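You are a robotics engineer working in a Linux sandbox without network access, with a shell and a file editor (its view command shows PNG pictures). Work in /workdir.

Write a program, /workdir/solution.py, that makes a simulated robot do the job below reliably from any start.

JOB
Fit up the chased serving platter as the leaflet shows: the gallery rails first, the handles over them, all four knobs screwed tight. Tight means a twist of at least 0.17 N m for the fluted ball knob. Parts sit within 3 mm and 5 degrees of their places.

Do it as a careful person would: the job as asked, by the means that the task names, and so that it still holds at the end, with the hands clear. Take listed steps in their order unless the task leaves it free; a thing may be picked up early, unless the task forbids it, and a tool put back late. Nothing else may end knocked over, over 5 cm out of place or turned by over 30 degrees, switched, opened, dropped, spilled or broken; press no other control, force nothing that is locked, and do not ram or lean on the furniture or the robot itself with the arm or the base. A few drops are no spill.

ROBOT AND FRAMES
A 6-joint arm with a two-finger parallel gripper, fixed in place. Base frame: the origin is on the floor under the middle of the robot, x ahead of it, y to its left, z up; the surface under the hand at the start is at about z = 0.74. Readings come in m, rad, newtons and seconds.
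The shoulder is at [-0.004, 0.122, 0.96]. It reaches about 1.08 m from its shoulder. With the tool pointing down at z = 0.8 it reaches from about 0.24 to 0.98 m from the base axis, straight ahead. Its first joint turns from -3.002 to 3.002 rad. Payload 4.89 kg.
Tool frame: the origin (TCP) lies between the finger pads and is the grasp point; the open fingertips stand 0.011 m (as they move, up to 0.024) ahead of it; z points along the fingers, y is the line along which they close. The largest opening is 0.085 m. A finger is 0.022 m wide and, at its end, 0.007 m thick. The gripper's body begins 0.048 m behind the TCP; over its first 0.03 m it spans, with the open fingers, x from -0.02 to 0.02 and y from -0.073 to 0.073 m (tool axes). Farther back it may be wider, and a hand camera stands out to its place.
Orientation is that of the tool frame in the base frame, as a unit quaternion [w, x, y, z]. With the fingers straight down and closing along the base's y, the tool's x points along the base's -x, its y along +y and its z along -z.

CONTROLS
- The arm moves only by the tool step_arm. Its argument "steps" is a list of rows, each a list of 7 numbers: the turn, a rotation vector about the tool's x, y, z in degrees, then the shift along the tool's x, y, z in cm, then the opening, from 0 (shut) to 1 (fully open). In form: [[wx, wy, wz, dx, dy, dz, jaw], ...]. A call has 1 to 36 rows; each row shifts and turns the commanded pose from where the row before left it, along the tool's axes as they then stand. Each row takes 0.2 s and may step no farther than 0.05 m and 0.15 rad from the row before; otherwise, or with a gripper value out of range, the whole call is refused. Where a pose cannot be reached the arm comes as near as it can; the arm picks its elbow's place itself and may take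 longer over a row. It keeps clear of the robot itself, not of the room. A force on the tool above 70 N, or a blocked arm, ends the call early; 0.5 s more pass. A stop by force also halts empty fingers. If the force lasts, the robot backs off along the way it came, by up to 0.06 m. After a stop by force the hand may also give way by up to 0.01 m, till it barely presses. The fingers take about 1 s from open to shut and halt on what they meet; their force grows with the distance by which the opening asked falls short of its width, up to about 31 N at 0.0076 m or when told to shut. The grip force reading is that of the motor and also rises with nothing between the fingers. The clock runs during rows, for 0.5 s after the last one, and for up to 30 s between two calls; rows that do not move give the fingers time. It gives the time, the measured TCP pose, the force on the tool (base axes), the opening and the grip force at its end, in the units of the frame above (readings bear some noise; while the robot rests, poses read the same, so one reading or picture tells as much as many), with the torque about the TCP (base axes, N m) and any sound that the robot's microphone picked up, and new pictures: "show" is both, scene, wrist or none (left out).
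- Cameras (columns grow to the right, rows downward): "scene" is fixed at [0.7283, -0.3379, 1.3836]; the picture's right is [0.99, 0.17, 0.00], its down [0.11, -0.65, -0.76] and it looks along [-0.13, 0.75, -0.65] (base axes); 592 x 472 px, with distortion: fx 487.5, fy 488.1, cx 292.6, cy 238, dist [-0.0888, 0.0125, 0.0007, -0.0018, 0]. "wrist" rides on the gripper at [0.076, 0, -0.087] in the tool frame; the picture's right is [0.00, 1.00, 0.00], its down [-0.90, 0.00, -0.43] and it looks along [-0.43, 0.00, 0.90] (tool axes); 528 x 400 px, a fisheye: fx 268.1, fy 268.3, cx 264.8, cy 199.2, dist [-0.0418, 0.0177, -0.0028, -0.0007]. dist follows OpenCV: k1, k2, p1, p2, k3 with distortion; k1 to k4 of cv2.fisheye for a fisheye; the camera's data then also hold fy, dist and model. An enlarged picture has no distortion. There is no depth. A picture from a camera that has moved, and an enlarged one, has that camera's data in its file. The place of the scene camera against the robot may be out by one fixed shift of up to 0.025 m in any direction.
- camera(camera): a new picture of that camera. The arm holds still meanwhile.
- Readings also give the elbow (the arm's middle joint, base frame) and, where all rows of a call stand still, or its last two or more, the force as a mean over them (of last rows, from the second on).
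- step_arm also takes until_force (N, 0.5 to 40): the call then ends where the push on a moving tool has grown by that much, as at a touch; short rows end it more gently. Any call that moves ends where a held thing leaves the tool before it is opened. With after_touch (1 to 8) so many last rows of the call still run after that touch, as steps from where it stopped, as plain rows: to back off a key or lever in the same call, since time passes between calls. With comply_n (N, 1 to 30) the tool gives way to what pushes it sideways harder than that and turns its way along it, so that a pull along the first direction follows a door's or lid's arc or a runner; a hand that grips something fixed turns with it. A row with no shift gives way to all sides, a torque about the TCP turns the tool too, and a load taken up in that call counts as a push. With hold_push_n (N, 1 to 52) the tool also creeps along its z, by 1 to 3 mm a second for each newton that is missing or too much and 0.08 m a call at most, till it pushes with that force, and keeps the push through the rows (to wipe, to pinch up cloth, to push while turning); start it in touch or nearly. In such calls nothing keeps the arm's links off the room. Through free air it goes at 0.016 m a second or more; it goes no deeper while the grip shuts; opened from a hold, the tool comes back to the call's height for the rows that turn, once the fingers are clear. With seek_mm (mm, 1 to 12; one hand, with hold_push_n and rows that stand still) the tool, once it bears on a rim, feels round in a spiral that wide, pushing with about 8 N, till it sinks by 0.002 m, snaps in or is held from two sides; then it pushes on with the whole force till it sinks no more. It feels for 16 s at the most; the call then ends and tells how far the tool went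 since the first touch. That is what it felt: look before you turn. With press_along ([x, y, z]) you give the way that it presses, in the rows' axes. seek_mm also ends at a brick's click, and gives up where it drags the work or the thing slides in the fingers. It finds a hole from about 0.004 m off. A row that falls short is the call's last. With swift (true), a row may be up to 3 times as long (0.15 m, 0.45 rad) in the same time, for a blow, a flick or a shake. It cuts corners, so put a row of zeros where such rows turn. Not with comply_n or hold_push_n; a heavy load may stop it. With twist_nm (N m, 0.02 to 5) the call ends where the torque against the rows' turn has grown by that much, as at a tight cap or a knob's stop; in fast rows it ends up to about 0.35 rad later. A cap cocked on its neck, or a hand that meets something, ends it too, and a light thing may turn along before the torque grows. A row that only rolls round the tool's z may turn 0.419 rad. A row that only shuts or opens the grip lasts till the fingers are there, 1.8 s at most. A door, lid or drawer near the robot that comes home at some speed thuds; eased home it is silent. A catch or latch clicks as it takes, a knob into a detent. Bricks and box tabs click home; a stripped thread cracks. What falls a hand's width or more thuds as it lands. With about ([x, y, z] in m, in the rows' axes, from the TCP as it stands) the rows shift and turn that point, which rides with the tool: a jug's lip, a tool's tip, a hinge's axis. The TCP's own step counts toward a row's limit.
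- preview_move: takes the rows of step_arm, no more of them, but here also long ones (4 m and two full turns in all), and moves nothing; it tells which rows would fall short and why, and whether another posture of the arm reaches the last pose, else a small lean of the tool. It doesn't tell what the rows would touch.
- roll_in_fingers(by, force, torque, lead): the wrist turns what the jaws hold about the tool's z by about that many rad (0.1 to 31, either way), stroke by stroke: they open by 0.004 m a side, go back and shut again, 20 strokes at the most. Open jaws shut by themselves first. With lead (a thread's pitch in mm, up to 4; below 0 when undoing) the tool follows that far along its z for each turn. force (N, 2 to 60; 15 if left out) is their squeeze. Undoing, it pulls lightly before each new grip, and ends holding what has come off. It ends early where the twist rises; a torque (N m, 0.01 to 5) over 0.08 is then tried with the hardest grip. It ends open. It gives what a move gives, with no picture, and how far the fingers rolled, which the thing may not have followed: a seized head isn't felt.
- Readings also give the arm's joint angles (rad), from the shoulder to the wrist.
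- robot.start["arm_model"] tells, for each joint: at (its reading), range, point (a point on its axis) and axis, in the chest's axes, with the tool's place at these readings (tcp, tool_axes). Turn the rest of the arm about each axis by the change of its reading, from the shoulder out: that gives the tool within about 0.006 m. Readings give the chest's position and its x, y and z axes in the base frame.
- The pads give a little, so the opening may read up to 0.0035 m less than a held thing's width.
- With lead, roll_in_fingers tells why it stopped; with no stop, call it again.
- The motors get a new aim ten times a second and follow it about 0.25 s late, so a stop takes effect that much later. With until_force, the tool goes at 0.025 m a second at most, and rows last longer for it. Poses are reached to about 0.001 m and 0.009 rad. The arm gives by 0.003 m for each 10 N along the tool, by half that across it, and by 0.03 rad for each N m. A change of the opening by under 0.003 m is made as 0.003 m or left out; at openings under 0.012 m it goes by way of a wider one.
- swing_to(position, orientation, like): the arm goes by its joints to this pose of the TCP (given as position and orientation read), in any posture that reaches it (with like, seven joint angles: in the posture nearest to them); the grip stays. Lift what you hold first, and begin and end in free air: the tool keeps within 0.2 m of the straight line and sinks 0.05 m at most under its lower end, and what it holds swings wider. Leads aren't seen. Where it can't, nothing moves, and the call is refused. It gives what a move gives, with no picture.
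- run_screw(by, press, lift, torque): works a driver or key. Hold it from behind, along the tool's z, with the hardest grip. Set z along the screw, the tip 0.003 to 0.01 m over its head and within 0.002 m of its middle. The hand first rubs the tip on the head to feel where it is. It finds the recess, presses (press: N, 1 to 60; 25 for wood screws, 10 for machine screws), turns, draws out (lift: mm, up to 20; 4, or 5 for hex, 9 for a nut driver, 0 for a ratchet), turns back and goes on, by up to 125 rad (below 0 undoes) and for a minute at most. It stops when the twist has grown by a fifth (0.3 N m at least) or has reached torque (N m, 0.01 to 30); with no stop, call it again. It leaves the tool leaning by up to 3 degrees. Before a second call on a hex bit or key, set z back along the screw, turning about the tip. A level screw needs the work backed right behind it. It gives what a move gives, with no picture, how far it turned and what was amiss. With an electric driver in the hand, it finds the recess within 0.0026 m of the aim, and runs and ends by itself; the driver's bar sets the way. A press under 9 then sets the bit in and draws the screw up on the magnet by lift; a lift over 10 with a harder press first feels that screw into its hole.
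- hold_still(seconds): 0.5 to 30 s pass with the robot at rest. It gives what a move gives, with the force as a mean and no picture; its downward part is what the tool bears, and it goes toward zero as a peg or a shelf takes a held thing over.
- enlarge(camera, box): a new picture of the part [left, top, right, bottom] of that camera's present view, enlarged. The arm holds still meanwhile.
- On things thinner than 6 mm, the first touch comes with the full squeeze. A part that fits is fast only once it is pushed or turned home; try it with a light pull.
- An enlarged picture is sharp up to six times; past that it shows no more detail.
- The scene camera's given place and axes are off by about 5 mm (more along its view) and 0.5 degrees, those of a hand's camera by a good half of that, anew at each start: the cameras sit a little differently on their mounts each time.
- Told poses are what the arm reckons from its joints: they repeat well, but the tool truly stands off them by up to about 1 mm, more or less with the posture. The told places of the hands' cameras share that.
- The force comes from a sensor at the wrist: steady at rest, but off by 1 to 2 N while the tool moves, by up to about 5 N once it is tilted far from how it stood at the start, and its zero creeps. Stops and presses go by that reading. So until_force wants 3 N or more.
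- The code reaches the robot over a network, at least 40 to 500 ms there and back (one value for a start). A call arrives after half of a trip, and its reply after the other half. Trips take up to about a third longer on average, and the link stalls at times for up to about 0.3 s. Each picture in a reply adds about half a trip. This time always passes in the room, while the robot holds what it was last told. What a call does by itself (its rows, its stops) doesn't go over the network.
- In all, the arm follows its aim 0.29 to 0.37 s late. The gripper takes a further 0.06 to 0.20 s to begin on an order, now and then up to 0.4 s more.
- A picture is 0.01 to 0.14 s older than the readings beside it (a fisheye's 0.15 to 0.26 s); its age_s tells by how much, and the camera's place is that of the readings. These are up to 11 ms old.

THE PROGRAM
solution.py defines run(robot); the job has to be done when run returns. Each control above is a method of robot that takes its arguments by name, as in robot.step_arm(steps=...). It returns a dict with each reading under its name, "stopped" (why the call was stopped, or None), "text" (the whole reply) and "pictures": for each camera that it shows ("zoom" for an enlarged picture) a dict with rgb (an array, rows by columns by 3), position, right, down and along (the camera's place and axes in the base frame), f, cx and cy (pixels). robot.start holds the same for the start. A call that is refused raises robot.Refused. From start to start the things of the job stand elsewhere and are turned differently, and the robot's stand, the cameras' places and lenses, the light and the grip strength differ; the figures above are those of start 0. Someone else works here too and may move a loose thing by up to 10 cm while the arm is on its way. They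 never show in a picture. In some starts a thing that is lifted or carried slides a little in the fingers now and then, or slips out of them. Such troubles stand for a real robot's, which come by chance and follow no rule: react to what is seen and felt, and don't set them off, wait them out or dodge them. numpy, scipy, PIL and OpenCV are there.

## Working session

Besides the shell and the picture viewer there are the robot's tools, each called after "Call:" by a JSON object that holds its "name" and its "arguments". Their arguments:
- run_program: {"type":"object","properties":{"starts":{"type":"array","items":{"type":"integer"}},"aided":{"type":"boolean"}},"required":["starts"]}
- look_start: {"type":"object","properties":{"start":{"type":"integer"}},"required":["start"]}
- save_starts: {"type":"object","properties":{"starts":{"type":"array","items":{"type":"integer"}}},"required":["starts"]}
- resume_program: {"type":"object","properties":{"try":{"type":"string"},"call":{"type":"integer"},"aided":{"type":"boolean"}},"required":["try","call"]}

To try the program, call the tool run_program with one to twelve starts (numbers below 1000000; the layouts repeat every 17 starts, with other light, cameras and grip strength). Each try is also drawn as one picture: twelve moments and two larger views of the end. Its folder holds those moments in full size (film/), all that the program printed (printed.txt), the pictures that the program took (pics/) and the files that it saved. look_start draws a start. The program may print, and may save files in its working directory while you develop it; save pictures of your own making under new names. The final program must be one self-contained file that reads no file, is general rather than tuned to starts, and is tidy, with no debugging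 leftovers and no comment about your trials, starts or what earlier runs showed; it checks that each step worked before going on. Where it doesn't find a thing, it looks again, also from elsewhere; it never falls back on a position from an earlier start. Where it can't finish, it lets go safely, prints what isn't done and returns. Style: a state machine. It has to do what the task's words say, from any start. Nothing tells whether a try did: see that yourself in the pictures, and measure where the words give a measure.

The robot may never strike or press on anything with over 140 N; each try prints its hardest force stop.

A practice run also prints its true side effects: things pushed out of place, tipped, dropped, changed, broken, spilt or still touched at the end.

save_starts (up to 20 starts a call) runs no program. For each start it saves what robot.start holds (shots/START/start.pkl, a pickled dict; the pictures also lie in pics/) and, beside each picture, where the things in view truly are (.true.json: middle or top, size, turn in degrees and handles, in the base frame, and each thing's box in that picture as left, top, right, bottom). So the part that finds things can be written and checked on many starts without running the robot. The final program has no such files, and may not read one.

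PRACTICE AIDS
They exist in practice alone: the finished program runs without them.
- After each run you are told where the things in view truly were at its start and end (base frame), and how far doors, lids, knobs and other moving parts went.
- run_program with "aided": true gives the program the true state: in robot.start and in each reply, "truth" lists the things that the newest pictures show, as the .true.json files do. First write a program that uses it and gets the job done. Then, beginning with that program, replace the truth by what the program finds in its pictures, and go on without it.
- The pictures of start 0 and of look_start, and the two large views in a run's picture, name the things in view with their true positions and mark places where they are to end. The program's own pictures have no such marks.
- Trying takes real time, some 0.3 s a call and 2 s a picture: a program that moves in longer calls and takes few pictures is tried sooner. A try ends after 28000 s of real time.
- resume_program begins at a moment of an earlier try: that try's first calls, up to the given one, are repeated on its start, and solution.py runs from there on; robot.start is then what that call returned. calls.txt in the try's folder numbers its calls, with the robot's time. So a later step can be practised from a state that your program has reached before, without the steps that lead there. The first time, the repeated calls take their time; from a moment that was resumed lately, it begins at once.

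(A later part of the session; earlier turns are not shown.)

```bash
cd /workdir && cat src/40_robot.py src/60_plan.py; cat rec.py exp3.py
```

```text
# ---------------------------------------------------------------- the robot

MAX_OPENING = 0.085
FINGERTIP = 0.024               # ahead of the TCP, with the fingers shut
HAND_LENGTH = 0.242             # from the wrist's middle to the TCP
WRIST_LINK = 0.0997
SIDE_OFFSET = 0.133             # of the wrist from the arm's plane
STRETCH = (0.30, 0.812)         # how near and how far the wrist may be from the shoulder
ROLL_LIMIT = 2.85
HEADROOM = 0.095                # nothing on the board stands higher than this
LEAFLET_SLOPE = 0.45            # how far the leaflet leans back for its height, at the least


class Trouble(Exception):
    """A step did not work out."""


def swing_of(z):
    """The shortest turn that takes straight down to z, as a rotation vector."""
    return unit(np.cross(-UP, z) + 1e-12) * angle_between(-UP, z)


class Arm:
    """Moves the tool and keeps the newest reading."""

    def __init__(self, robot):
        self.robot = robot
        self.shoulder = np.add(robot.start["chest position"], robot.start["arm_model"]["point"][0])
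        self.opening = min(robot.start["width"], MAX_OPENING)
        self.take(robot.start)

    def take(self, reading, aim=None):
        """Note a reading. The next rows count from aim if the tool is there, else from where it is."""
        self.reading = reading
        self.pose = Pose(np.array(reading["position"]), Rotation.from_quat(np.roll(reading["orientation"], -1)).as_matrix())
        self.aim = aim if aim and not reading["stopped"] and self.pose.near(aim, 0.0012, 0.009) else self.pose

    def plane_of(self, tool):
        """The bearing of the arm's plane for a pose of the tool."""
        wrist = tool.p - HAND_LENGTH * tool.R[:, 2] - self.shoulder
        return bearing(wrist) - np.arcsin(min(1.0, SIDE_OFFSET / np.hypot(*wrist[:2])))

    def wrist_of(self, tool):
        """The wrist's three joints for a pose of the tool, from the hand to the forearm."""
        side = heading(self.plane_of(tool) + np.pi / 2)
        links = [HAND_LENGTH * tool.R[:, 2], WRIST_LINK * unit(np.cross(tool.R[:, 2], side)), SIDE_OFFSET * side]
        return tool.p - np.cumsum(links, axis=0)

    def roll_of(self, tool):
        """How far the hand is rolled from the middle of its range."""
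        upright = turn(-swing_of(tool.R[:, 2])) @ tool.R
        return wrap(bearing(-upright[:, 0]) - self.plane_of(tool))

    def reaches(self, tool):
        stretch = np.linalg.norm(self.wrist_of(tool)[-1] - self.shoulder)
        return STRETCH[0] < stretch < STRETCH[1] and abs(self.roll_of(tool)) < ROLL_LIMIT

    def path(self, start, goal, step):
        """Poses along a straight line, with the hand rolling the way that its range allows."""
        ends = np.array([[*pose.p, *swing_of(pose.R[:, 2]), self.plane_of(pose) + self.roll_of(pose)]
                         for pose in (start, goal)])
        way = ends[1] - ends[0]
        count = max(np.linalg.norm(way[:3]) / step, (np.linalg.norm(way[3:6]) + abs(way[6])) / 0.13, 1)
        return [Pose(x[:3], turn(x[3:6]) @ tool_axes(x[6])) for x in np.linspace(*ends, int(np.ceil(count)) + 1)[1:]]

    def drive(self, goals, step, **options):
        """Run through the goals. False if a force or a limit of the arm ended the move."""
        poses = [self.aim]
        for goal in goals:
            poses += self.path(poses[-1], goal, step)
        rows = [[*np.degrees(rotvec_of(a.R.T @ b.R)), *100 * a.local(b.p), self.opening / MAX_OPENING]
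                for a, b in zip(poses, poses[1:])]
        for first in range(0, len(rows), 36):
            steps = np.array(rows[first:first + 36]).tolist()
            aim = poses[first + len(steps)]
            self.take(self.robot.step_arm(steps=steps, **options), aim)
            if self.reading["stopped"] or not self.pose.near(aim, 0.006, 0.05):
                return False
        return True

    def move(self, *goals, step=0.035):
        """Go through free air, and come to rest."""
        if not self.drive([*goals, goals[-1]], step):
            raise Trouble(self.reading["stopped"] or "the arm fell short of its goal")

    def settle(self, goal):
        """Go to a pose as exactly as the arm can."""
        for _ in range(3):
            self.move(goal, step=0.015)
            if self.aim is not self.pose:
                return

    def feel(self, goal, force, step=0.004):
        """Go slowly toward the goal. True if the tool touched something on the way."""
        return not self.drive([goal], step, until_force=force)

    def nudge(self, by):
        """Shift the tool a little and let it rest. Gives the force on it then."""
        if not self.drive([self.aim.shifted(by)] * 4, 1.0):
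            raise Trouble(self.reading["stopped"] or "the arm fell short of its goal")
        return np.array(self.reading["mean force"])

    def roll(self, **options):
        """Turn what is between the fingers, stroke by stroke. Gives how far, and why it stopped early."""
        self.take(self.robot.roll_in_fingers(**options))
        self.opening = self.reading["width"]
        return abs(float(self.reading["fingers rolled"])), self.reading["stopped"] or ""

    def grip(self, opening):
        """Open or shut the fingers. Gives the width at which they end."""
        self.opening = opening
        self.drive([self.aim], 1.0)
        return self.reading["width"]


class Camera:
    """Takes enlarged pictures with the hand camera."""

    def __init__(self, robot, arm):
        self.robot, self.arm, self.mount = robot, arm, CAMERA
        self.lens = robot.start["pictures"]["wrist"]

    def look(self, point, half):
        """A view of all that lies within about half of the point."""
        lens, local = self.lens, (self.arm.pose * self.mount).local(point)
        off = angle_between(local, UP)
        pixel = unit(local[:2]) * lens["f"] * off * np.polyval([*lens["dist"][::-1], 1], off ** 2) + [lens["cx"], lens["cy"]]
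        size = np.array(lens["rgb"].shape[1::-1])
        half = np.clip(lens["f"] * np.arctan(half / np.linalg.norm(local)), 44, size.min() / 2)
        pixel = np.clip(pixel, half, size - half)
        reply = self.robot.enlarge(camera="wrist", box=[int(c) for c in (*pixel - half, *pixel + half)])
        return View.of(reply["pictures"]["zoom"], self.mount)


def hand_boxes(opening):
    """The fingers, their links, the hand and its camera as boxes in the tool's axes: lower and upper corners."""
    half = opening / 2
    boxes = [([-0.011, half, 0.0], [0.011, half + 0.008, FINGERTIP]),
             ([-0.011, half, -0.02], [0.011, half + 0.02, 0.002]),
             ([-0.02, half, -0.045], [0.02, half + 0.04, -0.02]),
             ([-0.03, 0.0, -0.09], [0.03, 0.07, -0.045]),
             ([-0.05, 0.0, -0.3], [0.05, 0.05, -0.09]),
             ([0.04, 0.0, -0.12], [0.105, 0.02, -0.07])]
    return np.array(boxes).transpose(1, 0, 2)


def hand_corners(opening):
    lower, upper = hand_boxes(opening)
    return np.vstack([np.column_stack([x[:, 0], side * upper[:, 1], z[:, 2]])
                      for x in (lower, upper) for side in (-1, 1) for z in (lower, upper)])


def clearance(tool, opening, obstacles):
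    """How far the hand keeps from the obstacles' points."""
    local = tool.local(obstacles)[:, None]
    local[..., 1] = np.abs(local[..., 1])
    lower, upper = hand_boxes(opening)
    return float(np.linalg.norm(np.maximum(0, np.maximum(lower - local, local - upper)), axis=-1).min())


class Bench:
    """The felt board, and the room about it in which the arm works. Its x points away from the robot."""

    def __init__(self, arm, board):
        self.arm, self.board = arm, board
        self.back = BOARD_SIZE[0] / 2 + 0.04        # the leaflet's foot lies no nearer than this

    @property
    def yaw(self):
        return bearing(self.board.R[:, 0])

    def make_room(self, points):
        """Things stand at these points, so the leaflet begins behind them."""
        self.back = max(self.back, self.board.local(points)[:, 0].max() + 0.015)

    def allows(self, tool, opening=None):
        """Whether the arm reaches the pose with its hand and wrist clear of the table, the leaflet and the walls."""
        wrist = self.board.local(self.arm.wrist_of(tool))
        hand = self.board.local(tool.at(hand_corners(opening or self.arm.opening)))
        return (self.arm.reaches(tool) and np.abs(wrist[:, 1]).max() < BOARD_SIZE[1] / 2 + 0.05
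                and wrist[:, 2].min() > 0.12 and np.all(wrist[:, 0] < 0.08 + 0.6 * wrist[:, 2])
                and np.all(hand[:, 0] < self.back + LEAFLET_SLOPE * (hand[:, 2] + BOARD_THICK)))

    def leaned(self, tool, pivot, opening=None):
        """The tool's pose, swung about the pivot by as little as it takes to be allowed. None if nothing does."""
        outward = unit((pivot - self.arm.shoulder) * [1, 1, 0])
        endward = self.board.R[:, 1] * np.sign(self.board.local(pivot)[1])
        for lean in np.arange(0, 0.65, 0.03):
            for way in (outward, unit(outward + endward), endward, self.board.R[:, 0]):
                swung = tool.swung(lean * np.cross(way, UP), pivot)
                if self.allows(swung, opening):
                    return swung
        return None

    def easy_yaw(self, yaw, point):
        """Of a yaw and its opposite, the one that rolls the hand less at that point."""
        plane = self.arm.plane_of(Pose(point, tool_axes(0)))
        return plane + wrap(yaw - plane, np.pi)

    def above(self, tool, hang=FINGERTIP):
        """The pose over this one at which all that reaches hang below the TCP clears the things on the board."""
        raised = tool.shifted(UP * max(0.0, self.board.p[2] + HEADROOM + hang - tool.p[2]))
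        return self.leaned(raised, raised.p) or raised

    def travel(self, goal, hang=FINGERTIP, bulky=False):
        """Go up and across to the pose above the goal. A bulky load is turned over the middle of the board."""
        way = [self.above(self.arm.aim, hang), self.above(goal, hang)]
        if bulky:
            between = self.arm.path(*way, 0.01)
            middle = between[len(between) // 2]
            way.insert(1, middle.shifted(-self.board.R[:, 0] * max(0.0, self.board.local(middle.p)[0])))
        self.arm.move(*way)

    def stand(self, target, yaw, height, back, side=0.0, orbit=0.0):
        """Bring the camera to a place from which it sees the target, behind and beside it as seen along yaw."""
        axes = tool_axes(yaw)
        eye = target + height * UP - back * heading(yaw) + side * heading(yaw + np.pi / 2)
        tool = self.leaned(Pose(eye - axes @ CAMERA.p, axes).swung(orbit * heading(yaw), target), target)
        if tool:
            self.travel(tool)
        return tool is not None


# ---------------------------------------------------------------- planning grips and resting places

@dataclass
class Grip:
    tool: Pose
    opening: float
    square: bool                # whether the part then lies in the fingers as it has to for fitting


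def grips_for(part):
    """Poses of the tool that take the part, each with its cost: squarely if it stands, else so that it can be stood up."""
    kind, up = part.kind, part.pose.R[:, 2]
    if kind is KNOB and part.tilt > 0.6:
        skews = [skew for skew in np.arange(-10, 11) * 0.3 if abs(skew) * np.sin(max(part.tilt, np.pi / 2)) < 0.31]
        return [(Pose(part.features[0], tool_axes(bearing(-up) + skew, 0.2)).nudged([0, 0, -0.0135, 0, 0, 0]),
                 0.01 * abs(skew) * np.sin(part.tilt)) for skew in skews]
    if kind is KNOB:
        return [(Pose(part.pose.p + kind.hold[1] * UP, tool_axes(yaw)), 0.0) for yaw in np.arange(24) * np.pi / 12]
    if part.lying:
        hold, past, lean = (UP * RAIL.top / 2, 0.0036, 0.22) if kind is RAIL else (CROWN, 0.0027, 0.17)
        way = -UP * np.cos(lean) - unit(up * [1, 1, 0]) * np.sin(lean)
        return [(Pose(part.pose.at(hold) + (past - FINGERTIP) * way, frame(end * part.pose.R[:, 0], way)), 0.0) for end in (1, -1)]
    stance = part.pose if part.tilt < np.pi / 2 else part.pose.nudged([0, 0, kind.top, np.pi, 0, 0])
    return [(stance.nudged([0, 0, 0, 0, 0, yaw]) * Pose(np.array([kind.hold[0], 0, kind.hold[1]]), tool_axes(0)), 0.0)
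            for yaw in (0, np.pi)]


def plan_grip(bench, part, obstacles):
    """The grip that takes the part with the most room, the least lean and the least roll."""
    on_felt = part.points()[:, 2].min() > bench.board.p[2] - 0.004
    if not on_felt:
        obstacles = np.vstack([obstacles] + [bench.board.at(line) for inset in (0, 0.02, 0.04)
                                             for line in rectangle(BOARD_SIZE - inset, 0.008)])
    options, openings = [], (part.kind.opening, part.kind.width + 0.009)
    if part.lying:
        openings = [0.008 + (RAIL.top if part.kind is RAIL else HANDLE.width)]
    for wanted, cost in grips_for(part):
        for opening in openings:
            tool = bench.leaned(wanted, wanted.at([0, 0, 0.012]), opening)
            if tool:
                lean = angle_between(tool.R[:, 2], wanted.R[:, 2])
                merit = min(0.008, clearance(tool, opening, obstacles)) + 0.1 * opening - 0.02 * lean - cost
                square = lean < 1e-3 and part.tilt < 0.6 and (on_felt or part.kind is not KNOB)
                options.append((merit - 0.0003 * abs(bench.arm.roll_of(tool)), Grip(tool, opening, square)))
    if not options:
        raise Trouble(f"a {part.kind.name} is out of reach")
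    return max(options, key=lambda option: option[0])[1]


def plan_rest(bench, kind, held, obstacles):
    """A pose of the tool that sets the held part down on free felt, as upright as the hand can turn it."""
    arm, board, up = bench.arm, bench.board, held.R[:, 2]
    way, utmost = unit(up * [1, 1, 0] + 1e-9), {RAIL: 0.68, HANDLE: 1.22, KNOB: 1.08}[kind]
    if kind is RAIL and up[2] > 0.7:
        way, utmost = np.array([0, 1, 0]), 0.96
    tilt = min(angle_between(up, -UP), 0.35 if way[0] < -0.4 else utmost)
    level = Pose(np.zeros(3), tool_axes(0) @ turn(tilt * np.cross(-UP, way)).T)
    points = Part(kind, level * held).points()
    level = level.shifted(-np.append(points[:, :2].mean(0), points[:, 2].min()))
    points += level.p
    ground = cKDTree(obstacles[:, :2])
    options = []
    for yaw in np.arange(24) * np.pi / 12:
        for x in np.linspace(-0.1, 0.1, 5):
            for y in np.linspace(-0.33, 0.33, 23):
                spot = board * Pose(np.array([x, y, 0]), turn(yaw * UP))
                edge = (BOARD_SIZE / 2 - np.abs(board.local(spot.at(points))[:, :2])).min()
                room = min(3 * edge, ground.query(spot.at(points[::4])[:, :2])[0].min() - 0.01)
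                tool, over = spot * level, Pose(spot.p + 0.2 * UP, tool_axes(bench.yaw))
                if room > 0.005 and arm.reaches(over) and bench.allows(tool, kind.opening):
                    room = min(0.05, room, 2 * clearance(tool, kind.opening, obstacles))
                    options.append((room - 0.02 * np.linalg.norm(tool.p - arm.pose.p) - 0.002 * abs(arm.roll_of(tool)), tool))
    if not options:
        raise Trouble("there is no free place on the felt")
    return max(options, key=lambda option: option[0])[1]
import pickle, traceback
np.set_printoptions(precision=4,suppress=True,linewidth=200)
class Rec:
    def __init__(s,r): s.r=r; s.start=r.start; s.Refused=r.Refused; s.log=[('start',{},s.strip(r.start))]
    def strip(s,d): return dict(d,pictures={c:{k:v for k,v in p.items() if k!='rgb'} for c,p in (d.get('pictures') or {}).items()})
    def __getattr__(s,n):
        def f(**k):
            r=getattr(s.r,n)(**k); s.log.append((n,k,s.strip(r))); return r
        return f
_run=run
def run(robot):
    r=Rec(robot)
    try: _run(r)
    except Exception: print(traceback.format_exc()[-900:])
    finally: pickle.dump(r.log,open('log.pkl','wb'))
_T=open('trace.txt','w')
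def trace(*a):
    print(*[x.round(4) if isinstance(x,np.ndarray) and np.abs(x).max()<1.3 and x.shape==(3,) and x[2]>0.7 else x.round(2) if isinstance(x,np.ndarray) else round(float(x),4) if isinstance(x,float) else x for x in a],file=_T,flush=True)
LIMIT=1900
class Job(Job):
    todo=[0,2,4]; dropped=False
    def choose(s):
        if not s.todo: return State.FINISH
        s.seat=s.seats[s.todo[0]]
        return super().choose()
    def inspect(s):
        s.seat=None
        return super().inspect() if s.inspector.camera.mount is CAMERA else State.CHOOSE
    def align(s):
        arm=s.arm
        if s.dropped:
            trace('RIGHTED',s.part.kind.name); s.todo=s.todo[1:]; s.dropped=False; s.put_down(); s.loose.append((0.51,s.part)); s.visits.clear(); return State.CHOOSE
        rng=np.random.default_rng(int(1e4*abs(arm.pose.p[0])))
        t=s.tool_at_seat(); a=s.bench.above(arm.aim,s.hang); P=arm.path(a,s.bench.above(t,s.hang),0.02)
        p=P[int(rng.uniform(0,0.7)*len(P))].nudged([0,0,0,{RAIL:0.6,HANDLE:0,KNOB:0.5}[s.part.kind],0,0])
        arm.move(a,p); s.held=None; arm.grip(0.05); s.dropped=True; s.where=p.p; trace('dropped',s.part.kind.name,arm.pose.p)
        s.survey()
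        s.loose=[(sc+0.3*(np.linalg.norm((q.pose.p-s.where)[:2])<0.07),q) for sc,q in s.loose]
        return State.CHOOSE
```

```bash
cd /workdir && cat src/30_fine.py src/35_knob.py
```

```text
# ---------------------------------------------------------------- pictures

CAMERA = Pose(np.array([0.0764, 0.0, -0.087]),
              np.array([[0, 1, 0], [-0.90283, 0, -0.43], [-0.43, 0, 0.90283]]).T)

# ways to mix a picture's (logarithmic) colours before its edges are taken
PLAIN = np.eye(3, dtype=np.float32)
VIVID = 3 * PLAIN - 2 / 3
GOLD = np.array([[0, 0, 0], [2, 2, 2], [-2, -2, -2]], np.float32)


@dataclass
class View:
    """An enlarged picture of the hand camera, with the tool's pose and the camera's place on the tool."""
    rgb: np.ndarray
    f: float
    centre: np.ndarray
    tool: Pose
    mount: Pose

    @staticmethod
    def of(picture, mount):
        told = Pose(np.array(picture["position"], float), frame(np.array(picture["right"]), picture["along"]))
        return View(picture["rgb"], picture["f"], np.array([picture["cx"], picture["cy"]]),
                    told * CAMERA.inverse(), mount)

    @property
    def camera(self):
        return self.tool * self.mount

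    def project(self, points, mount=None):
        local = (self.tool * (mount or self.mount)).local(points)
        return local[..., :2] / np.maximum(local[..., 2:], 1e-6) * self.f + self.centre

    def onto(self, point, origin, normal):
        """Where the ray through a point meets a plane."""
        eye = self.camera.p
        return eye + (point - eye) * ((origin - eye) @ normal) / ((point - eye) @ normal)

    def holds(self, points, margin=0):
        pixels = self.project(points)
        size = np.array(self.rgb.shape[1::-1])
        return np.all((pixels >= margin) & (pixels <= size - 1 - margin), axis=-1)

    def sample(self, points, blur=0.0):
        """Colours at a 2-D array of points."""
        rgb = cv2.GaussianBlur(self.rgb, (0, 0), blur) if blur > 0.7 else self.rgb
        return cv2.remap(rgb.astype(np.float32), self.project(points).astype(np.float32), None, cv2.INTER_LINEAR,
                         borderMode=cv2.BORDER_REPLICATE)


class Patch:
    """A view laid flat on a plane, with the directions of its edges."""

    def __init__(self, view, plane, half, step, mix=PLAIN, crisp=0.0, floor=1e-6):
        self.view, self.plane, self.step = view, plane, step
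        self.n = int(round(half / step))
        ticks = np.arange(-self.n, self.n + 1) * step
        x, y = np.meshgrid(ticks, ticks)
        self.points = plane.at(np.dstack([x, y, 0 * x]))
        self.seen = view.holds(self.points, 2)
        pixel = np.linalg.norm(plane.p - view.camera.p) / view.f
        self.rgb = view.sample(self.points, 0.4 * step / pixel)
        smooth = np.log(cv2.GaussianBlur(self.rgb, (0, 0), max(0.8, pixel / step)) + 12) @ mix
        gx = cv2.Sobel(smooth, -1, 1, 0) * self.seen[..., None]
        gy = cv2.Sobel(smooth, -1, 0, 1) * self.seen[..., None]
        slope = (gx + 1j * gy).astype(np.complex64)
        power = (np.abs(slope) ** 2).mean(-1)
        grain = np.median(power[self.seen]) if self.seen.any() else 0.0
        faint = floor + 2 * grain + crisp * cv2.GaussianBlur(power, (0, 0), 4.0)
        self.lines = (slope ** 2).mean(-1) / (power + faint)        # edge directions, either way round
        self.rises = slope.mean(-1) / np.sqrt(power + faint)        # which way it gets brighter

    def flatten(self, points):
        """Where points show in the patch, as complex numbers in pixels from its middle."""
        eye, local = self.plane.local(self.view.camera.p), self.plane.local(points)
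        flat = eye + (local - eye) * (eye[2] / (eye[2] - local[..., 2:]))
        return (flat[..., 0] + 1j * flat[..., 1]) / self.step

    def match(self, line, reach, bright=0):
        """How well a closed or open line of points fits the edges, for each shift up to reach.

        bright is +1 if the left of the line has to be the brighter side, -1 the darker, 0 either.
        """
        flat = self.flatten(line)
        normals = 1j * np.gradient(flat)
        normals /= np.abs(normals) + 1e-9
        r = int(reach / self.step)
        image = self.rises if bright else self.lines
        weights = bright * np.conj(normals) if bright else np.conj(normals) ** 2
        pad = max(0, r + int(np.abs(flat).max()) + 2 - self.n)
        image = np.pad(image, pad) if pad else image
        total = np.zeros((2 * r + 1, 2 * r + 1), np.complex64)
        for spot, weight in zip(flat, weights.astype(np.complex64)):
            col, row = (int(round(c)) + self.n + pad - r for c in (spot.real, spot.imag))
            total += weight * image[row:row + 2 * r + 1, col:col + 2 * r + 1]
        return total.real / len(flat)

    def support(self, line):
        """How well each point of a line fits the edges just where it is."""
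        flat = self.flatten(line)
        normals = 1j * np.gradient(flat)
        edges = map_coordinates(self.lines, [flat.imag + self.n, flat.real + self.n], order=1)
        return (edges * np.conj(normals / (np.abs(normals) + 1e-9)) ** 2).real

    def peaks(self, scores, count=1, apart=0.005, least=-1.0):
        """The best places of a map from match, as (score, point)."""
        top = maximum_filter(scores, size=2 * int(apart / self.step) + 1)
        rows, cols = np.nonzero((scores >= top) & (scores > least))
        r = len(scores) // 2
        return [(float(scores[rows[k], cols[k]]), self.plane.at(np.array([cols[k] - r, rows[k] - r, 0]) * self.step))
                for k in np.argsort(-scores[rows, cols])[:count]]


class Mosaic(Patch):
    """Several views laid flat on one plane. With sharp, each spot is taken mainly from the view most straight above it."""

    def __init__(self, views, plane, half, step, mix, sharp=0):
        patches = [Patch(view, plane, half, step, mix, floor=0.6) for view in views]
        self.view, self.plane, self.step, self.n = views[0], plane, step, patches[0].n
        shares = np.array([patch.seen / np.linalg.norm(patch.points - patch.view.camera.p, axis=-1) ** sharp
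                           for patch in patches])
        shares /= shares.sum(0) + 1e-9
        self.lines = sum(share * patch.lines for share, patch in zip(shares, patches))
        self.rises = sum(share * patch.rises for share, patch in zip(shares, patches))

    def search(self, shape, yaws, bright=False, count=1):
        """The poses in the plane, as (score, pose), at which a shape fits best. A shape is a list of lines."""
        def planes(image):
            return np.dstack([image.real, image.imag]).astype(np.float32)

        image, found = planes(self.rises if bright else self.lines), []
        for yaw in yaws:
            lines = [line @ [1, 1j, 0] * np.exp(1j * yaw) / self.step for line in shape]
            spots, normals = np.hstack(lines), np.exp(1j * np.angle(1j * np.hstack([np.gradient(line) for line in lines])))
            r = int(np.abs(spots).max()) + 1
            stencil = np.zeros((2 * r + 1, 2 * r + 1), complex)
            np.add.at(stencil, tuple(np.round([spots.imag + r, spots.real + r]).astype(int)), normals ** (1 if bright else 2))
            scores = cv2.matchTemplate(image, planes(stencil), cv2.TM_CCORR) / len(spots)
            found += [(score, Pose(point, self.plane.R @ turn(UP * yaw))) for score, point in self.peaks(scores, count, 0.02)]
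        return sorted(found, key=lambda entry: -entry[0])


def circle(plane, radius, count=40, start=0.0, span=2 * np.pi, below=0.0):
    angles = start + (np.arange(count) + 0.5) / count * span
    return plane.at(np.column_stack([radius * np.cos(angles), radius * np.sin(angles), 0 * angles - below]))


def stroke(a, b, count=12):
    return a + (b - a) * np.linspace(0, 1, count)[:, None]


def rectangle(size, spacing, corner=0.0):
    """The four sides of a rectangle about the origin, anticlockwise, less the corners."""
    corners = np.sign(STUDS) * [*size / 2, 0]
    return [stroke(a + corner * unit(b - a), b - corner * unit(b - a), max(3, int(np.linalg.norm(b - a) / spacing)))
            for a, b in zip(corners, np.roll(corners, -1, axis=0))]


def polar(view, plane, radii):
    """Logarithmic colours along spokes from the plane's origin, and the spokes."""
    spokes = circle(Pose(np.zeros(3), np.eye(3)), 1.0, 72)
    return np.log(view.sample(plane.at(spokes[:, None] * np.asarray(radii)[None, :, None])) + 40), spokes


def sharpen_circle(view, plane, radius, slack, bright=0):
    """Fit a circle to the edge that runs within slack of a rough one. Gives its middle and radius."""
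    offsets = np.linspace(-2 * slack, 2 * slack, 65)
    colours, spokes = polar(view, plane, radius + offsets)
    slope = np.gradient(cv2.GaussianBlur(np.exp(colours), (0, 1), 2.0), axis=1)
    slope = np.maximum(-bright * slope.mean(-1), 0) if bright else np.linalg.norm(slope, axis=-1)
    slope *= np.exp(-(offsets / (1.5 * slack)) ** 4)
    found = offsets[slope.argmax(1)]
    trust = np.minimum(1, slope.max(1) / (np.median(slope.max(1)) + 1e-6))
    terms = np.column_stack([spokes[:, :2], np.ones(len(spokes))])
    fit = least_squares(lambda x: trust * (terms @ x - found) / slack, np.zeros(3), loss="cauchy", f_scale=0.15,
                        x_scale=slack).x
    return plane.at([fit[0], fit[1], 0]), radius + fit[2]


@dataclass
class Sighting:
    """A feature as seen in one view. Its point lies on the right ray; how far along is only rough."""
    view: View
    point: np.ndarray
    score: float
    sunk: float = 0.0           # how plainly an eye shows a countersink

    def miss(self, point, mount=None):
        """How far the sighting's ray passes from a point, across the picture."""
        pixels = self.view.project(point, mount) - self.view.project(self.point)
        return pixels * np.linalg.norm(point - self.view.camera.p) / self.view.f


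def find_stud(view, guess, axis, reach, under=None):
    """The middle of a stud's flat tip, or None. The eye of a part that lies under the tip helps to find it."""
    plane = Pose(guess, frame(view.camera.p - guess + 1e-4 * view.camera.R[:, 0], axis))
    patch = Patch(view, plane, reach + (0.022 if under else 0.008), 0.00016)
    tip = circle(plane, TIP_RADIUS)
    bright = patch.match(tip, reach, bright=1)
    scores = 0.45 * np.maximum(bright, 0.8 * patch.match(tip, reach))
    scores += 0.3 * patch.match(circle(plane, STUD_RADIUS, 24, np.pi / 2, np.pi, 0.0012), reach)
    for side in (-STUD_RADIUS, STUD_RADIUS):
        scores += 0.125 * patch.match(stroke(plane.at([0, side, -0.0015]), plane.at([0, side, -0.008]), 6), reach)
    if under:
        rims = patch.match(circle(plane, under.rim, 48, below=-under.seat - under.top), reach)
        scores += 0.6 * (maximum_filter(rims, 11) - rims.max())
    score, point = patch.peaks(scores)[0]
    if score < 0.4 or not view.holds(point, 8):
        return None
    if bright.flat[scores.argmax()] > 0.6:
        point, _ = sharpen_circle(view, Pose(point, plane.R), TIP_RADIUS, 0.0004, bright=1)
    return Sighting(view, point, score)


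def find_eye(view, guess, axis, rim, reach):
    """The middle of an eye's top face, or None."""
    plane = Pose(guess, frame(view.camera.R[:, 0], axis))
    patch = Patch(view, plane, reach + rim + 0.002, 0.00025, crisp=0.2)
    found = []
    for scale in (0.88, 0.94, 1.0, 1.06, 1.12):
        outer = patch.match(circle(plane, rim * scale, 56), reach)
        holes = [patch.match(circle(plane, radius * scale), reach) for radius in (HOLE_RADIUS, SINK_RADIUS)]
        found.append((*patch.peaks((outer + np.maximum(*holes)) / 2)[0], scale))
    score, point, scale = max(found, key=lambda entry: entry[0])
    if score < 0.6 or not view.holds(point, 8):
        return None
    point, radius = sharpen_circle(view, Pose(point, plane.R), HOLE_RADIUS * scale, 0.0005)
    rings, _ = polar(view, Pose(point, plane.R), radius + np.array([0.0006, 0.0018]) * scale)
    sunk = float(np.abs(rings[:, 0] - rings[:, 1]).mean())
    return Sighting(view, view.camera.p + (point - view.camera.p) * HOLE_RADIUS / radius, score, sunk)


def find_rim(view, guess, axis, rim, reach):
    """The middle of the top face of an eye that sits on a stud, or None."""
    plane = Pose(guess, frame(view.camera.p - guess + 1e-4 * view.camera.R[:, 0], axis))
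    patch = Patch(view, plane, reach + rim + 0.002, 0.00025, VIVID, crisp=0.3)
    scores = 0.65 * patch.match(circle(plane, rim, 56), reach)
    scores += 0.35 * patch.match(circle(plane, HOLE_RADIUS, 20, -np.pi / 2, np.pi), reach)
    score, point = patch.peaks(scores)[0]
    return Sighting(view, point, score) if score > 0.4 else None


def fit_pose(start, model, sightings, spread, mount=None):
    """The pose that puts the model's points on their sightings, given as (index, Sighting or None).

    spread tells how far each of the six ways of start may be off. With mount, the camera's place on the
    tool is fitted too. Sightings that disagree are left out. Gives the pose, the mount and those kept.
    """
    spread = np.append(spread, [0.003] * 3 + [0.006] * 3 if mount else [])

    def unpack(x):
        return start.nudged((x * spread)[:6]), mount and mount.nudged((x * spread)[6:])

    def misses(x):
        pose, fitted = unpack(x)
        return np.array([sighting.miss(pose.at(model[k]), fitted) for k, sighting in sightings])

    sightings = [entry for entry in sightings if entry[1]]
    while sightings:
        x = least_squares(lambda x: np.append(misses(x) / 0.0003, x), np.zeros(len(spread)), loss="soft_l1").x
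        sizes = np.linalg.norm(misses(x), axis=1)
        if sizes.max() < 0.0012:
            return *unpack(x), sightings
        del sightings[sizes.argmax()]
    return start, mount, []


def outline(profile, feature, axis, eye, count=72):
    """The outline, as seen from eye, of a round thing: a knob, the end of a bar or a handle's crown."""
    sides = frame(np.cross(feature - eye, ASKEW), feature - eye)
    ways = circle(Pose(np.zeros(3), sides), 1.0, 96)
    along = ways @ axis
    across = ways - along[:, None] * axis
    radii, heights = np.divide(profile, 1000).T
    ring = np.argmax(np.outer(along, heights) + np.outer(np.linalg.norm(across, axis=1), radii), axis=1)
    corners = heights[ring, None] * axis + radii[ring, None] * unit(across + 1e-9)
    corners = np.vstack([corners, corners[:1]])
    run = np.append(0, np.cumsum(np.linalg.norm(np.diff(corners @ sides[:, :2], axis=0), axis=1)))
    stops = np.arange(count) * run[-1] / count
    return feature + np.column_stack([np.interp(stops, run, c) for c in corners.T])


def arch_lines(pose, eye):
    """The lines that the arch of a lying handle shows, as seen from eye."""
    legs = [pose.at(ARCH[:15]), pose.at(ARCH[-15:])]
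    return [leg + side * unit(np.cross(np.gradient(leg, axis=0), leg - eye)) for leg in legs for side in (-0.0035, 0.0035)]


def facing_patch(view, middle, half, step):
    return Patch(view, Pose(middle, frame(view.camera.R[:, 0], view.camera.p - middle)), half, step, VIVID, crisp=0.7)


def find_outline(view, profile, guess, axis, reach):
    """A round thing whose axis is known, by its outline in one view, or None."""
    patch = facing_patch(view, guess, reach + 0.02, 0.0002)
    score, point = patch.peaks(patch.match(outline(profile, guess, axis, view.camera.p), reach))[0]
    return Sighting(view, point, score) if score > 0.25 else None


def find_crown(view, pose, reach):
    """The crown of a handle that lies on its side at about this pose, or None."""
    crown, eye = pose.at(CROWN), view.camera.p
    patch = facing_patch(view, crown, reach + 0.045, 0.0004)
    scores = sum(maximum_filter(patch.match(line, reach), 5) for line in arch_lines(pose, eye)) / 8
    score, point = patch.peaks(scores + patch.match(outline(CROWN_PROFILE, crown, pose.R[:, 0], eye), reach) / 2)[0]
    return Sighting(view, point, score) if score > 0.35 else None


def meet(origins, rays, guess):
    """The point nearest to all rays; along a lone ray, the one nearest to guess."""
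    across = [np.eye(3) - np.outer(ray, ray) for ray in rays]
    return np.linalg.solve(sum(across) + 1e-5 * np.eye(3), sum(a @ o for a, o in zip(across, origins)) + 1e-5 * guess)


def rate_knob(patch, middle, axis, reach=0.0):
    """How well a knob fits just there, or for each shift up to reach. Where its foot shows, that counts too."""
    def rate(line):
        return patch.match(line, reach) if reach else patch.support(line).mean()

    score = rate(outline(KNOB.profile, middle, axis, patch.view.camera.p))
    if axis @ unit(middle - patch.view.camera.p) < 0.3:
        return score
    foot = Pose(middle - KNOB.top * axis, frame(ASKEW, axis))
    rings = sum(rate(circle(foot, radius)) for radius in FOOT_RINGS) / 2
    return score + 0.7 * ((maximum_filter(rings, int(0.003 / patch.step)) if reach else rings) - 0.3)


def find_knob(views, guess, reach):
    """A knob's middle, its axis (foot to top) and the match, from two or more views of it."""
    axes = [heading(yaw) * np.sin(tilt) + UP * np.cos(tilt) for tilt in np.linspace(0, np.pi, 11)
            for yaw in np.linspace(0, 2 * np.pi, 1 + int(18 * np.sin(tilt)), endpoint=False)]
    middle, origins = guess, [view.camera.p for view in views]
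    for reach, step in ((reach, 0.0005), (0.0025, 0.00025)):
        patches = [facing_patch(view, middle, reach + 0.017, step) for view in views]
        trials = [[patch.peaks(rate_knob(patch, middle, axis, reach))[0] for patch in patches] for axis in axes]
        ranks = [*np.argsort([-sum(score for score, _ in trial) for trial in trials])[:3], 0]
        places = [meet(origins, [unit(point - o) for (_, point), o in zip(trials[k], origins)], middle) for k in ranks]
        middle = places[0]
    patches = [facing_patch(view, middle, 0.019, 0.00016) for view in views]

    def refine(start):
        def pose(x):
            return start.nudged([*x[:3] * 0.0004, *x[3:] * 0.08, 0])

        def misfit(x):
            return -np.mean([rate_knob(patch, pose(x).p, pose(x).R[:, 2]) for patch in patches])

        best = minimize(misfit, np.zeros(5), method="Nelder-Mead",
                        options={"initial_simplex": np.vstack([np.zeros(5), np.eye(5)]), "xatol": 0.05, "maxfev": 250})
        return pose(best.x).p, pose(best.x).R[:, 2], -best.fun

    return max((refine(Pose(place, frame(ASKEW, axes[k]))) for k, place in zip(ranks, places)), key=lambda found: found[2])
```

```bash
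cd /workdir && head -c 5000 runs/014_start44/trace.txt; echo; echo ------; cat runs/014_start60/trace.txt | head; cat runs/014_start60/printed.txt | tail -5; ls runs/014_start60; echo -----; head -40 runs/014_start61/trace.txt | cut -c1-250
```

```text
== BEGIN 0.0 1
== SURVEY 2.3 2
[('r', np.float64(0.75), [0.384, 0.285]), ('r', 0.69, [0.703, 0.263]), ('h', 0.72, [0.355, 0.556]), ('h', 0.72, [0.734, 0.2]), ('k', 0.82, [0.514, 0.509]), ('k', 0.81, [0.669, 0.099]), ('k', 0.81, [0.728, 0.045]), ('k', 0.74, [0.23, 0.6]), ('k', 0.45, [0.925, 0.4])]
== INSPECT 34.5 20
platter 20 20 [0.648  0.3888 0.7949] [1.46 1.95] 50.0092 [-0.5  -1.06 -5.98]
== CHOOSE 90.5 47
== LOCATE 90.5 47
rail 4 [(0.87, 0.78), (0.79, 0.14), (0.89, 0.65), (0.78, 0.11)] [0.3845 0.2848 0.7397] [ 0.42  0.2  -2.33]
== GRASP 102.9 55
glimpse (0.92, [3.12, 0.74], np.float64(-20.2)) 0.0257
== LOCATE 107.2 57
rail 4 [(0.88, 0.77), (0.78, 0.13), (0.88, 0.64), (0.76, 0.12)] [0.3846 0.2849 0.7392] [ 0.    0.11 -0.48]
== GRASP 116.7 65
glimpse (0.91, [3.16, 0.53], np.float64(-21.1)) 0.026
== LOCATE 121.3 67
rail 4 [(0.88, 0.77), (0.76, 0.13), (0.89, 0.65), (0.76, 0.13)] [0.3845 0.2847 0.7397] [-0.02 -0.24  0.49]
== GRASP 130.9 75
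glimpse (0.9, [3.25, 0.53], np.float64(-19.6)) 0.0257
== LOCATE 135.3 77
rail 4 [(0.88, 0.77), (0.76, 0.12), (0.88, 0.66), (0.77, 0.11)] [0.3845 0.2847 0.7391] [-0.06  0.   -0.56]
== GRASP 144.9 85
glimpse (0.92, [3.21, 0.33], np.float64(-21.1)) 0.026
== LOCATE 149.1 87
rail 4 [(0.87, 0.78), (0.77, 0.14), (0.88, 0.64), (0.77, 0.12)] [0.3845 0.2847 0.7392] [ 0.03 -0.05  0.07]
== GRASP 158.7 95
glimpse (0.9, [3.18, 0.81], np.float64(-20.6)) 0.026
== LOCATE 163.0 97
rail 4 [(0.87, 0.78), (0.76, 0.15), (0.87, 0.65), (0.76, 0.12)] [0.3845 0.2848 0.7392] [ 0.1   0.1  -0.04]
== GRASP 172.5 105
glimpse (0.91, [3.19, 0.59], np.float64(-20.6)) 0.0264
== LOCATE 176.8 107
rail 4 [(0.88, 0.78), (0.76, 0.13), (0.87, 0.65), (0.77, 0.13)] [0.3846 0.2849 0.7397] [0.06 0.05 0.57]
== GRASP 186.8 115
glimpse (0.91, [2.81, 0.53], np.float64(-19.9)) 0.0264
== LOCATE 191.0 117
rail 4 [(0.88, 0.78), (0.77, 0.12), (0.88, 0.66), (0.76, 0.12)] [0.3844 0.2848 0.7393] [-0.19 -0.   -0.42]
== GRASP 200.5 125
glimpse (0.91, [2.72, 0.45], np.float64(-20.1)) 0.0264
== LOCATE 205.0 127
rail 4 [(0.88, 0.78), (0.76, 0.14), (0.89, 0.65), (0.77, 0.12)] [0.3843 0.2848 0.74  ] [-0.0499 -0.0817  0.7041]
== GRASP 214.8 135
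glimpse (0.91, [3.25, 0.7], np.float64(-18.7)) 0.026
== LOCATE 219.1 137
rail 4 [(0.88, 0.75), (0.77, 0.13), (0.89, 0.66), (0.75, 0.11)] [0.3846 0.2847 0.7397] [ 0.2  -0.03 -0.35]
== GRASP 228.6 145
glimpse (0.92, [3.06, 0.77], np.float64(-20.2)) 0.0257
== LOCATE 233.1 147
rail 4 [(0.88, 0.77), (0.77, 0.13), (0.89, 0.66), (0.75, 0.13)] [0.3843 0.2847 0.7396] [-0.21  0.01 -0.06]
== GRASP 242.6 155
glimpse (0.91, [3.12, 1.14], np.float64(-20.0)) 0.0264
== LOCATE 246.9 157
rail 4 [(0.87, 0.78), (0.77, 0.13), (0.88, 0.64), (0.75, 0.12)] [0.3842 0.2848 0.739 ] [-0.1   0.06 -0.61]
== GRASP 256.4 165
glimpse (0.91, [3.2, 0.71], np.float64(-21.0)) 0.026
== LOCATE 260.8 167
rail 4 [(0.88, 0.78), (0.77, 0.14), (0.88, 0.65), (0.76, 0.11)] [0.3844 0.2846 0.7396] [ 0.16 -0.26  0.6 ]
== GRASP 270.4 175
glimpse (0.92, [3.23, 0.88], np.float64(-20.2)) 0.026
== LOCATE 274.6 177
rail 4 [(0.87, 0.78), (0.75, 0.13), (0.88, 0.65), (0.77, 0.11)] [0.3844 0.2849 0.7394] [ 0.03  0.28 -0.18]
== GRASP 284.3 185
glimpse (0.92, [2.82, 0.58], np.float64(-19.9)) 0.026

------
== BEGIN 0.0 1
== SURVEY 3.7 2
calls.txt
film
film.png
pics
printed.txt
solution.py
trace.txt
-----
== BEGIN 0.0 1
== SURVEY 2.4 2
[('r', 0.78, [0.384, 0.287]), ('r', 0.62, [0.704, 0.266]), ('h', np.float64(0.6), [0.734, 0.208]), ('h', np.float64(0.58), [0.357, 0.562]), ('k', 0.81, [0.728, 0.048]), ('k', 0.81, [0.515, 0.51]), ('k', 0.81, [0.669, 0.102]), ('k', 0.73, [0.232, 0.60
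== INSPECT 31.0 20
platter 20 20 [0.6463 0.3898 0.7948] [1.52 1.83] 50.2667 [ 1.63  1.29 -2.64]
== CHOOSE 81.1 47
== LOCATE 81.1 47
rail 4 [(0.89, 0.73), (0.82, 0.12), (0.9, 0.64), (0.8, 0.08)] [0.3827 0.2861 0.739 ] [-1.65 -0.81 -3.01]
== GRASP 91.3 55
glimpse (0.92, [0.68, 0.45], np.float64(-18.7)) 0.0265
grip 0.0032 36.0 [0.4, -0.6, 0.2] [-27.69   0.04  10.4 ] False 0
== PUT_DOWN 103.7 61
rest [-27.72 164.08  23.78] [-0.59  0.56 -0.57] 0.4256
down True [ 0.34 -0.06 -0.98] [-0.4, 1.7, 4.5]
== LOCATE 124.5 68
rail 0 [None, None, None, None] [0.4184 0.5122 0.7526] [0. 0. 0.]
lying rail 4 [0.67, 0.45, 0.7, 0.46] [0.4328 0.4982 0.7594] [-0.74  0.67 -0.  ] [ 7.96 -7.78 -2.21]
== GRASP 133.7 76
grip 0.0065 39.3 [-2.1, -3.8, 15.3] [ 0.16 -9.63 22.57] False 13
TROUBLE the rail does not come up [0.4176 0.5111 0.8212]
== RECOVER 149.0 83
== SURVEY 153.4 86
[('r', 0.64, [0.428, 0.504]), ('r', 0.58, [0.703, 0.266]), ('h', 0.71, [0.733, 0.207]), ('h', 0.7, [0.355, 0.562]), ('k', 0.82, [0.668, 0.102]), ('k', 0.81, [0.513, 0.51]), ('k', 0.78, [0.727, 0.047]), ('k', 0.77, [0.231, 0.602]), ('r', 0.44, [0.438,
== INSPECT 203.4 118
== CHOOSE 203.4 118
== LOCATE 203.4 118
rail 4 [(0.84, 0.02), (0.9, 0.01), (0.77, 0.02), (0.91, 0.0)] [0.4304 0.5005 0.7503] [ 2.11 -3.72  8.26]
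== GRASP 241.4 126
glimpse (0.9, [-0.63, -0.77], np.float64(2.1)) 0.0265
grip 0.0032 35.8 [0.1, 0.1, 1.8] [-26.46  -0.23  28.49] True 0
glimpse (0.87, [-0.61, -0.07], np.float64(0.0)) 0.0032
== ALIGN 254.2 133
dropped rail [0.4301 0.4741 0.8735]
[('r', 0.64, [0.466, 0.479]), ('r', 0.61, [0.705, 0.264]), ('h', np.float64(0.64), [0.734, 0.206]), ('h', np.float64(0.6), [0.356, 0.562]), ('k', 0.82, [0.525, 0.498]), ('k', 0.81, [0.728, 0.048]), ('k', 0.8, [0.668, 0.101]), ('k', 0.73, [0.232, 0.60
== CHOOSE 288.8 153
== LOCATE 288.8 153
rail 4 [(0.9, 0.01), (0.84, 0.02), (0.91, 0.0), (0.8, 0.02)] [0.4647 0.4783 0.7501] [-0.9  -0.22  8.07]
== GRASP 319.8 161
glimpse (0.91, [-0.61, -1.14], np.float64(1.2)) 0.0265
grip 0.0032 35.9 [0.4, -0.5, 2.1] [-26.7   -0.01  27.93] True 0
```

```bash
cd /workdir && sed -n 40,140p runs/014_start61/trace.txt | cut -c1-200; grep -n -i "force" runs/014_start61/calls.txt | head -20
```

```text
grip 0.0032 35.9 [0.4, -0.5, 2.1] [-26.7   -0.01  27.93] True 0
glimpse (0.86, [-0.6, 0.03], np.float64(-0.3)) 0.0032
== ALIGN 332.6 168
RIGHTED rail
rest [-26.69 180.12  27.93] [ 0. -0. -1.] 0.0669
down True [ 0.06 -0.29  0.17] [0.0, -0.5, -0.9]
== CHOOSE 348.8 175
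== LOCATE 348.8 175
handle 4 [(0.9, 0.0), (0.87, 0.02), (0.9, 0.0), (0.87, 0.01)] [0.7342 0.2071 0.7505] [ 0.36  0.69 -2.48]
== GRASP 358.8 183
glimpse (0.92, [-0.25, -0.69], np.float64(2.2)) 0.0345
grip 0.0125 39.9 [0.3, 0.3, 0.7] [ 0.05 -0.09 50.08] True 0
glimpse (0.9, [-0.13, -1.15], np.float64(0.4)) 0.0125
== ALIGN 371.2 190
dropped handle [0.7067 0.2213 0.895 ]
[('r', 0.65, [0.416, 0.513]), ('r', 0.57, [0.703, 0.266]), ('h', 0.7, [0.355, 0.562]), ('k', 0.82, [0.525, 0.499]), ('k', 0.82, [0.668, 0.102]), ('k', 0.79, [0.727, 0.047]), ('k', 0.76, [0.23, 0.602])
== CHOOSE 424.0 224
== LOCATE 424.0 224
handle 0 [None, None, None, None] [0.7152 0.2061 0.7565] [0. 0. 0.]
lying handle 2 [0.55, 0.55] [0.7128 0.2087 0.7611] [ 0.56 -0.82 -0.11] [-0.3977 -0.3227  0.7566]
== GRASP 463.8 234
grip 0.0127 39.4 [1.0, 0.4, 1.3] [ 0.44 43.2  23.9 ] False 10
== PUT_DOWN 475.9 239
rest [ -40.64 -295.27   51.74] [-0.22 -0.91 -0.34] -0.5482
down True [-1.0054  0.0416  0.758 ] [-4.5, -3.4, 0.9]
== LOCATE 495.7 246
handle 0 [None, None, None, None] [0.7301 0.1465 0.7535] [0. 0. 0.]
lying handle 0 [None, None] [0.7309 0.1499 0.7574] [-0.23 -0.97 -0.11] [0. 0. 0.]
== CHOOSE 505.4 256
== LOCATE 505.4 256
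handle 4 [(0.87, 0.02), (0.89, 0.0), (0.89, 0.02), (0.9, 0.01)] [0.3558 0.5634 0.7501] [ 0.73  0.87 -2.95]
== GRASP 517.0 264
glimpse (0.92, [-0.48, -0.35], np.float64(1.9)) 0.0335
grip 0.0125 39.8 [-0.1, -0.8, 0.1] [ 0.33  0.5  49.55] True 0
glimpse (0.92, [-0.24, 0.13], np.float64(-0.3)) 0.0125
== ALIGN 529.4 271
RIGHTED handle
rest [  0.28 270.22  49.55] [ 0. -0. -1.] -0.0817
down True [0.2  0.66 0.05] [0.5, -0.1, 0.7]
== CHOOSE 545.3 278
== LOCATE 545.3 278
knob 0.68 [0.5248 0.4986 0.7615] [ 0.0933 -0.0004  0.9956] [ 0.18 -0.23  1.48]
== GRASP 555.8 286
glimpse (0.71, [-0.38, -0.41], np.float64(-0.2)) 0.0405
grip 0.0245 39.4 [0.6, -1.0, 1.5] [-0.89  0.44 23.72] True 0
glimpse (0.55, [0.54, -0.02], np.float64(0.2)) 0.0245
== ALIGN 569.2 293
dropped knob [0.5767 0.5099 0.8697]
[('r', 0.62, [0.704, 0.264]), ('r', 0.61, [0.416, 0.512]), ('h', np.float64(0.64), [0.351, 0.572]), ('k', 0.81, [0.727, 0.047]), ('k', 0.8, [0.668, 0.101]), ('k', 0.76, [0.563, 0.469]), ('k', 0.73, [0
== CHOOSE 603.2 313
== LOCATE 603.2 313
knob 0.66 [0.5629 0.4705 0.763 ] [0.98 0.21 0.01] [0.11 1.28 2.97]
== GRASP 635.5 321
glimpse (0.67, [1.23, 0.2], np.float64(0.1)) 0.0345
grip 0.026 39.9 [0.5, 0.3, 1.3] [-10.94   2.93  15.36] False 11
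== PUT_DOWN 652.2 327
rest [-88.55  91.04  19.8 ] [-0.58 -0.67 -0.47] -0.0993
down True [-1.55 -0.61  5.  ] [-3.7, -2.0, 2.9]
== LOCATE 675.1 334
knob 0.68 [0.4146 0.3772 0.7615] [0.0482 0.0081 0.9988] [ 3.17  1.61 -7.38]
== GRASP 686.2 342
glimpse (0.66, [-0.48, -0.07], np.float64(0.1)) 0.04
grip 0.0245 39.7 [0.8, -0.9, -0.1] [ 0.41  0.54 24.17] True 0
glimpse (0.51, [-0.42, 0.12], np.float64(-0.1)) 0.0245
== ALIGN 699.2 349
RIGHTED knob
rest [-99.71  89.9   24.17] [ 0.  0. -1.] -0.0057
down True [ 1.3   0.37 -0.17] [0.4, -0.6, 0.2]
== CHOOSE 715.6 356
```

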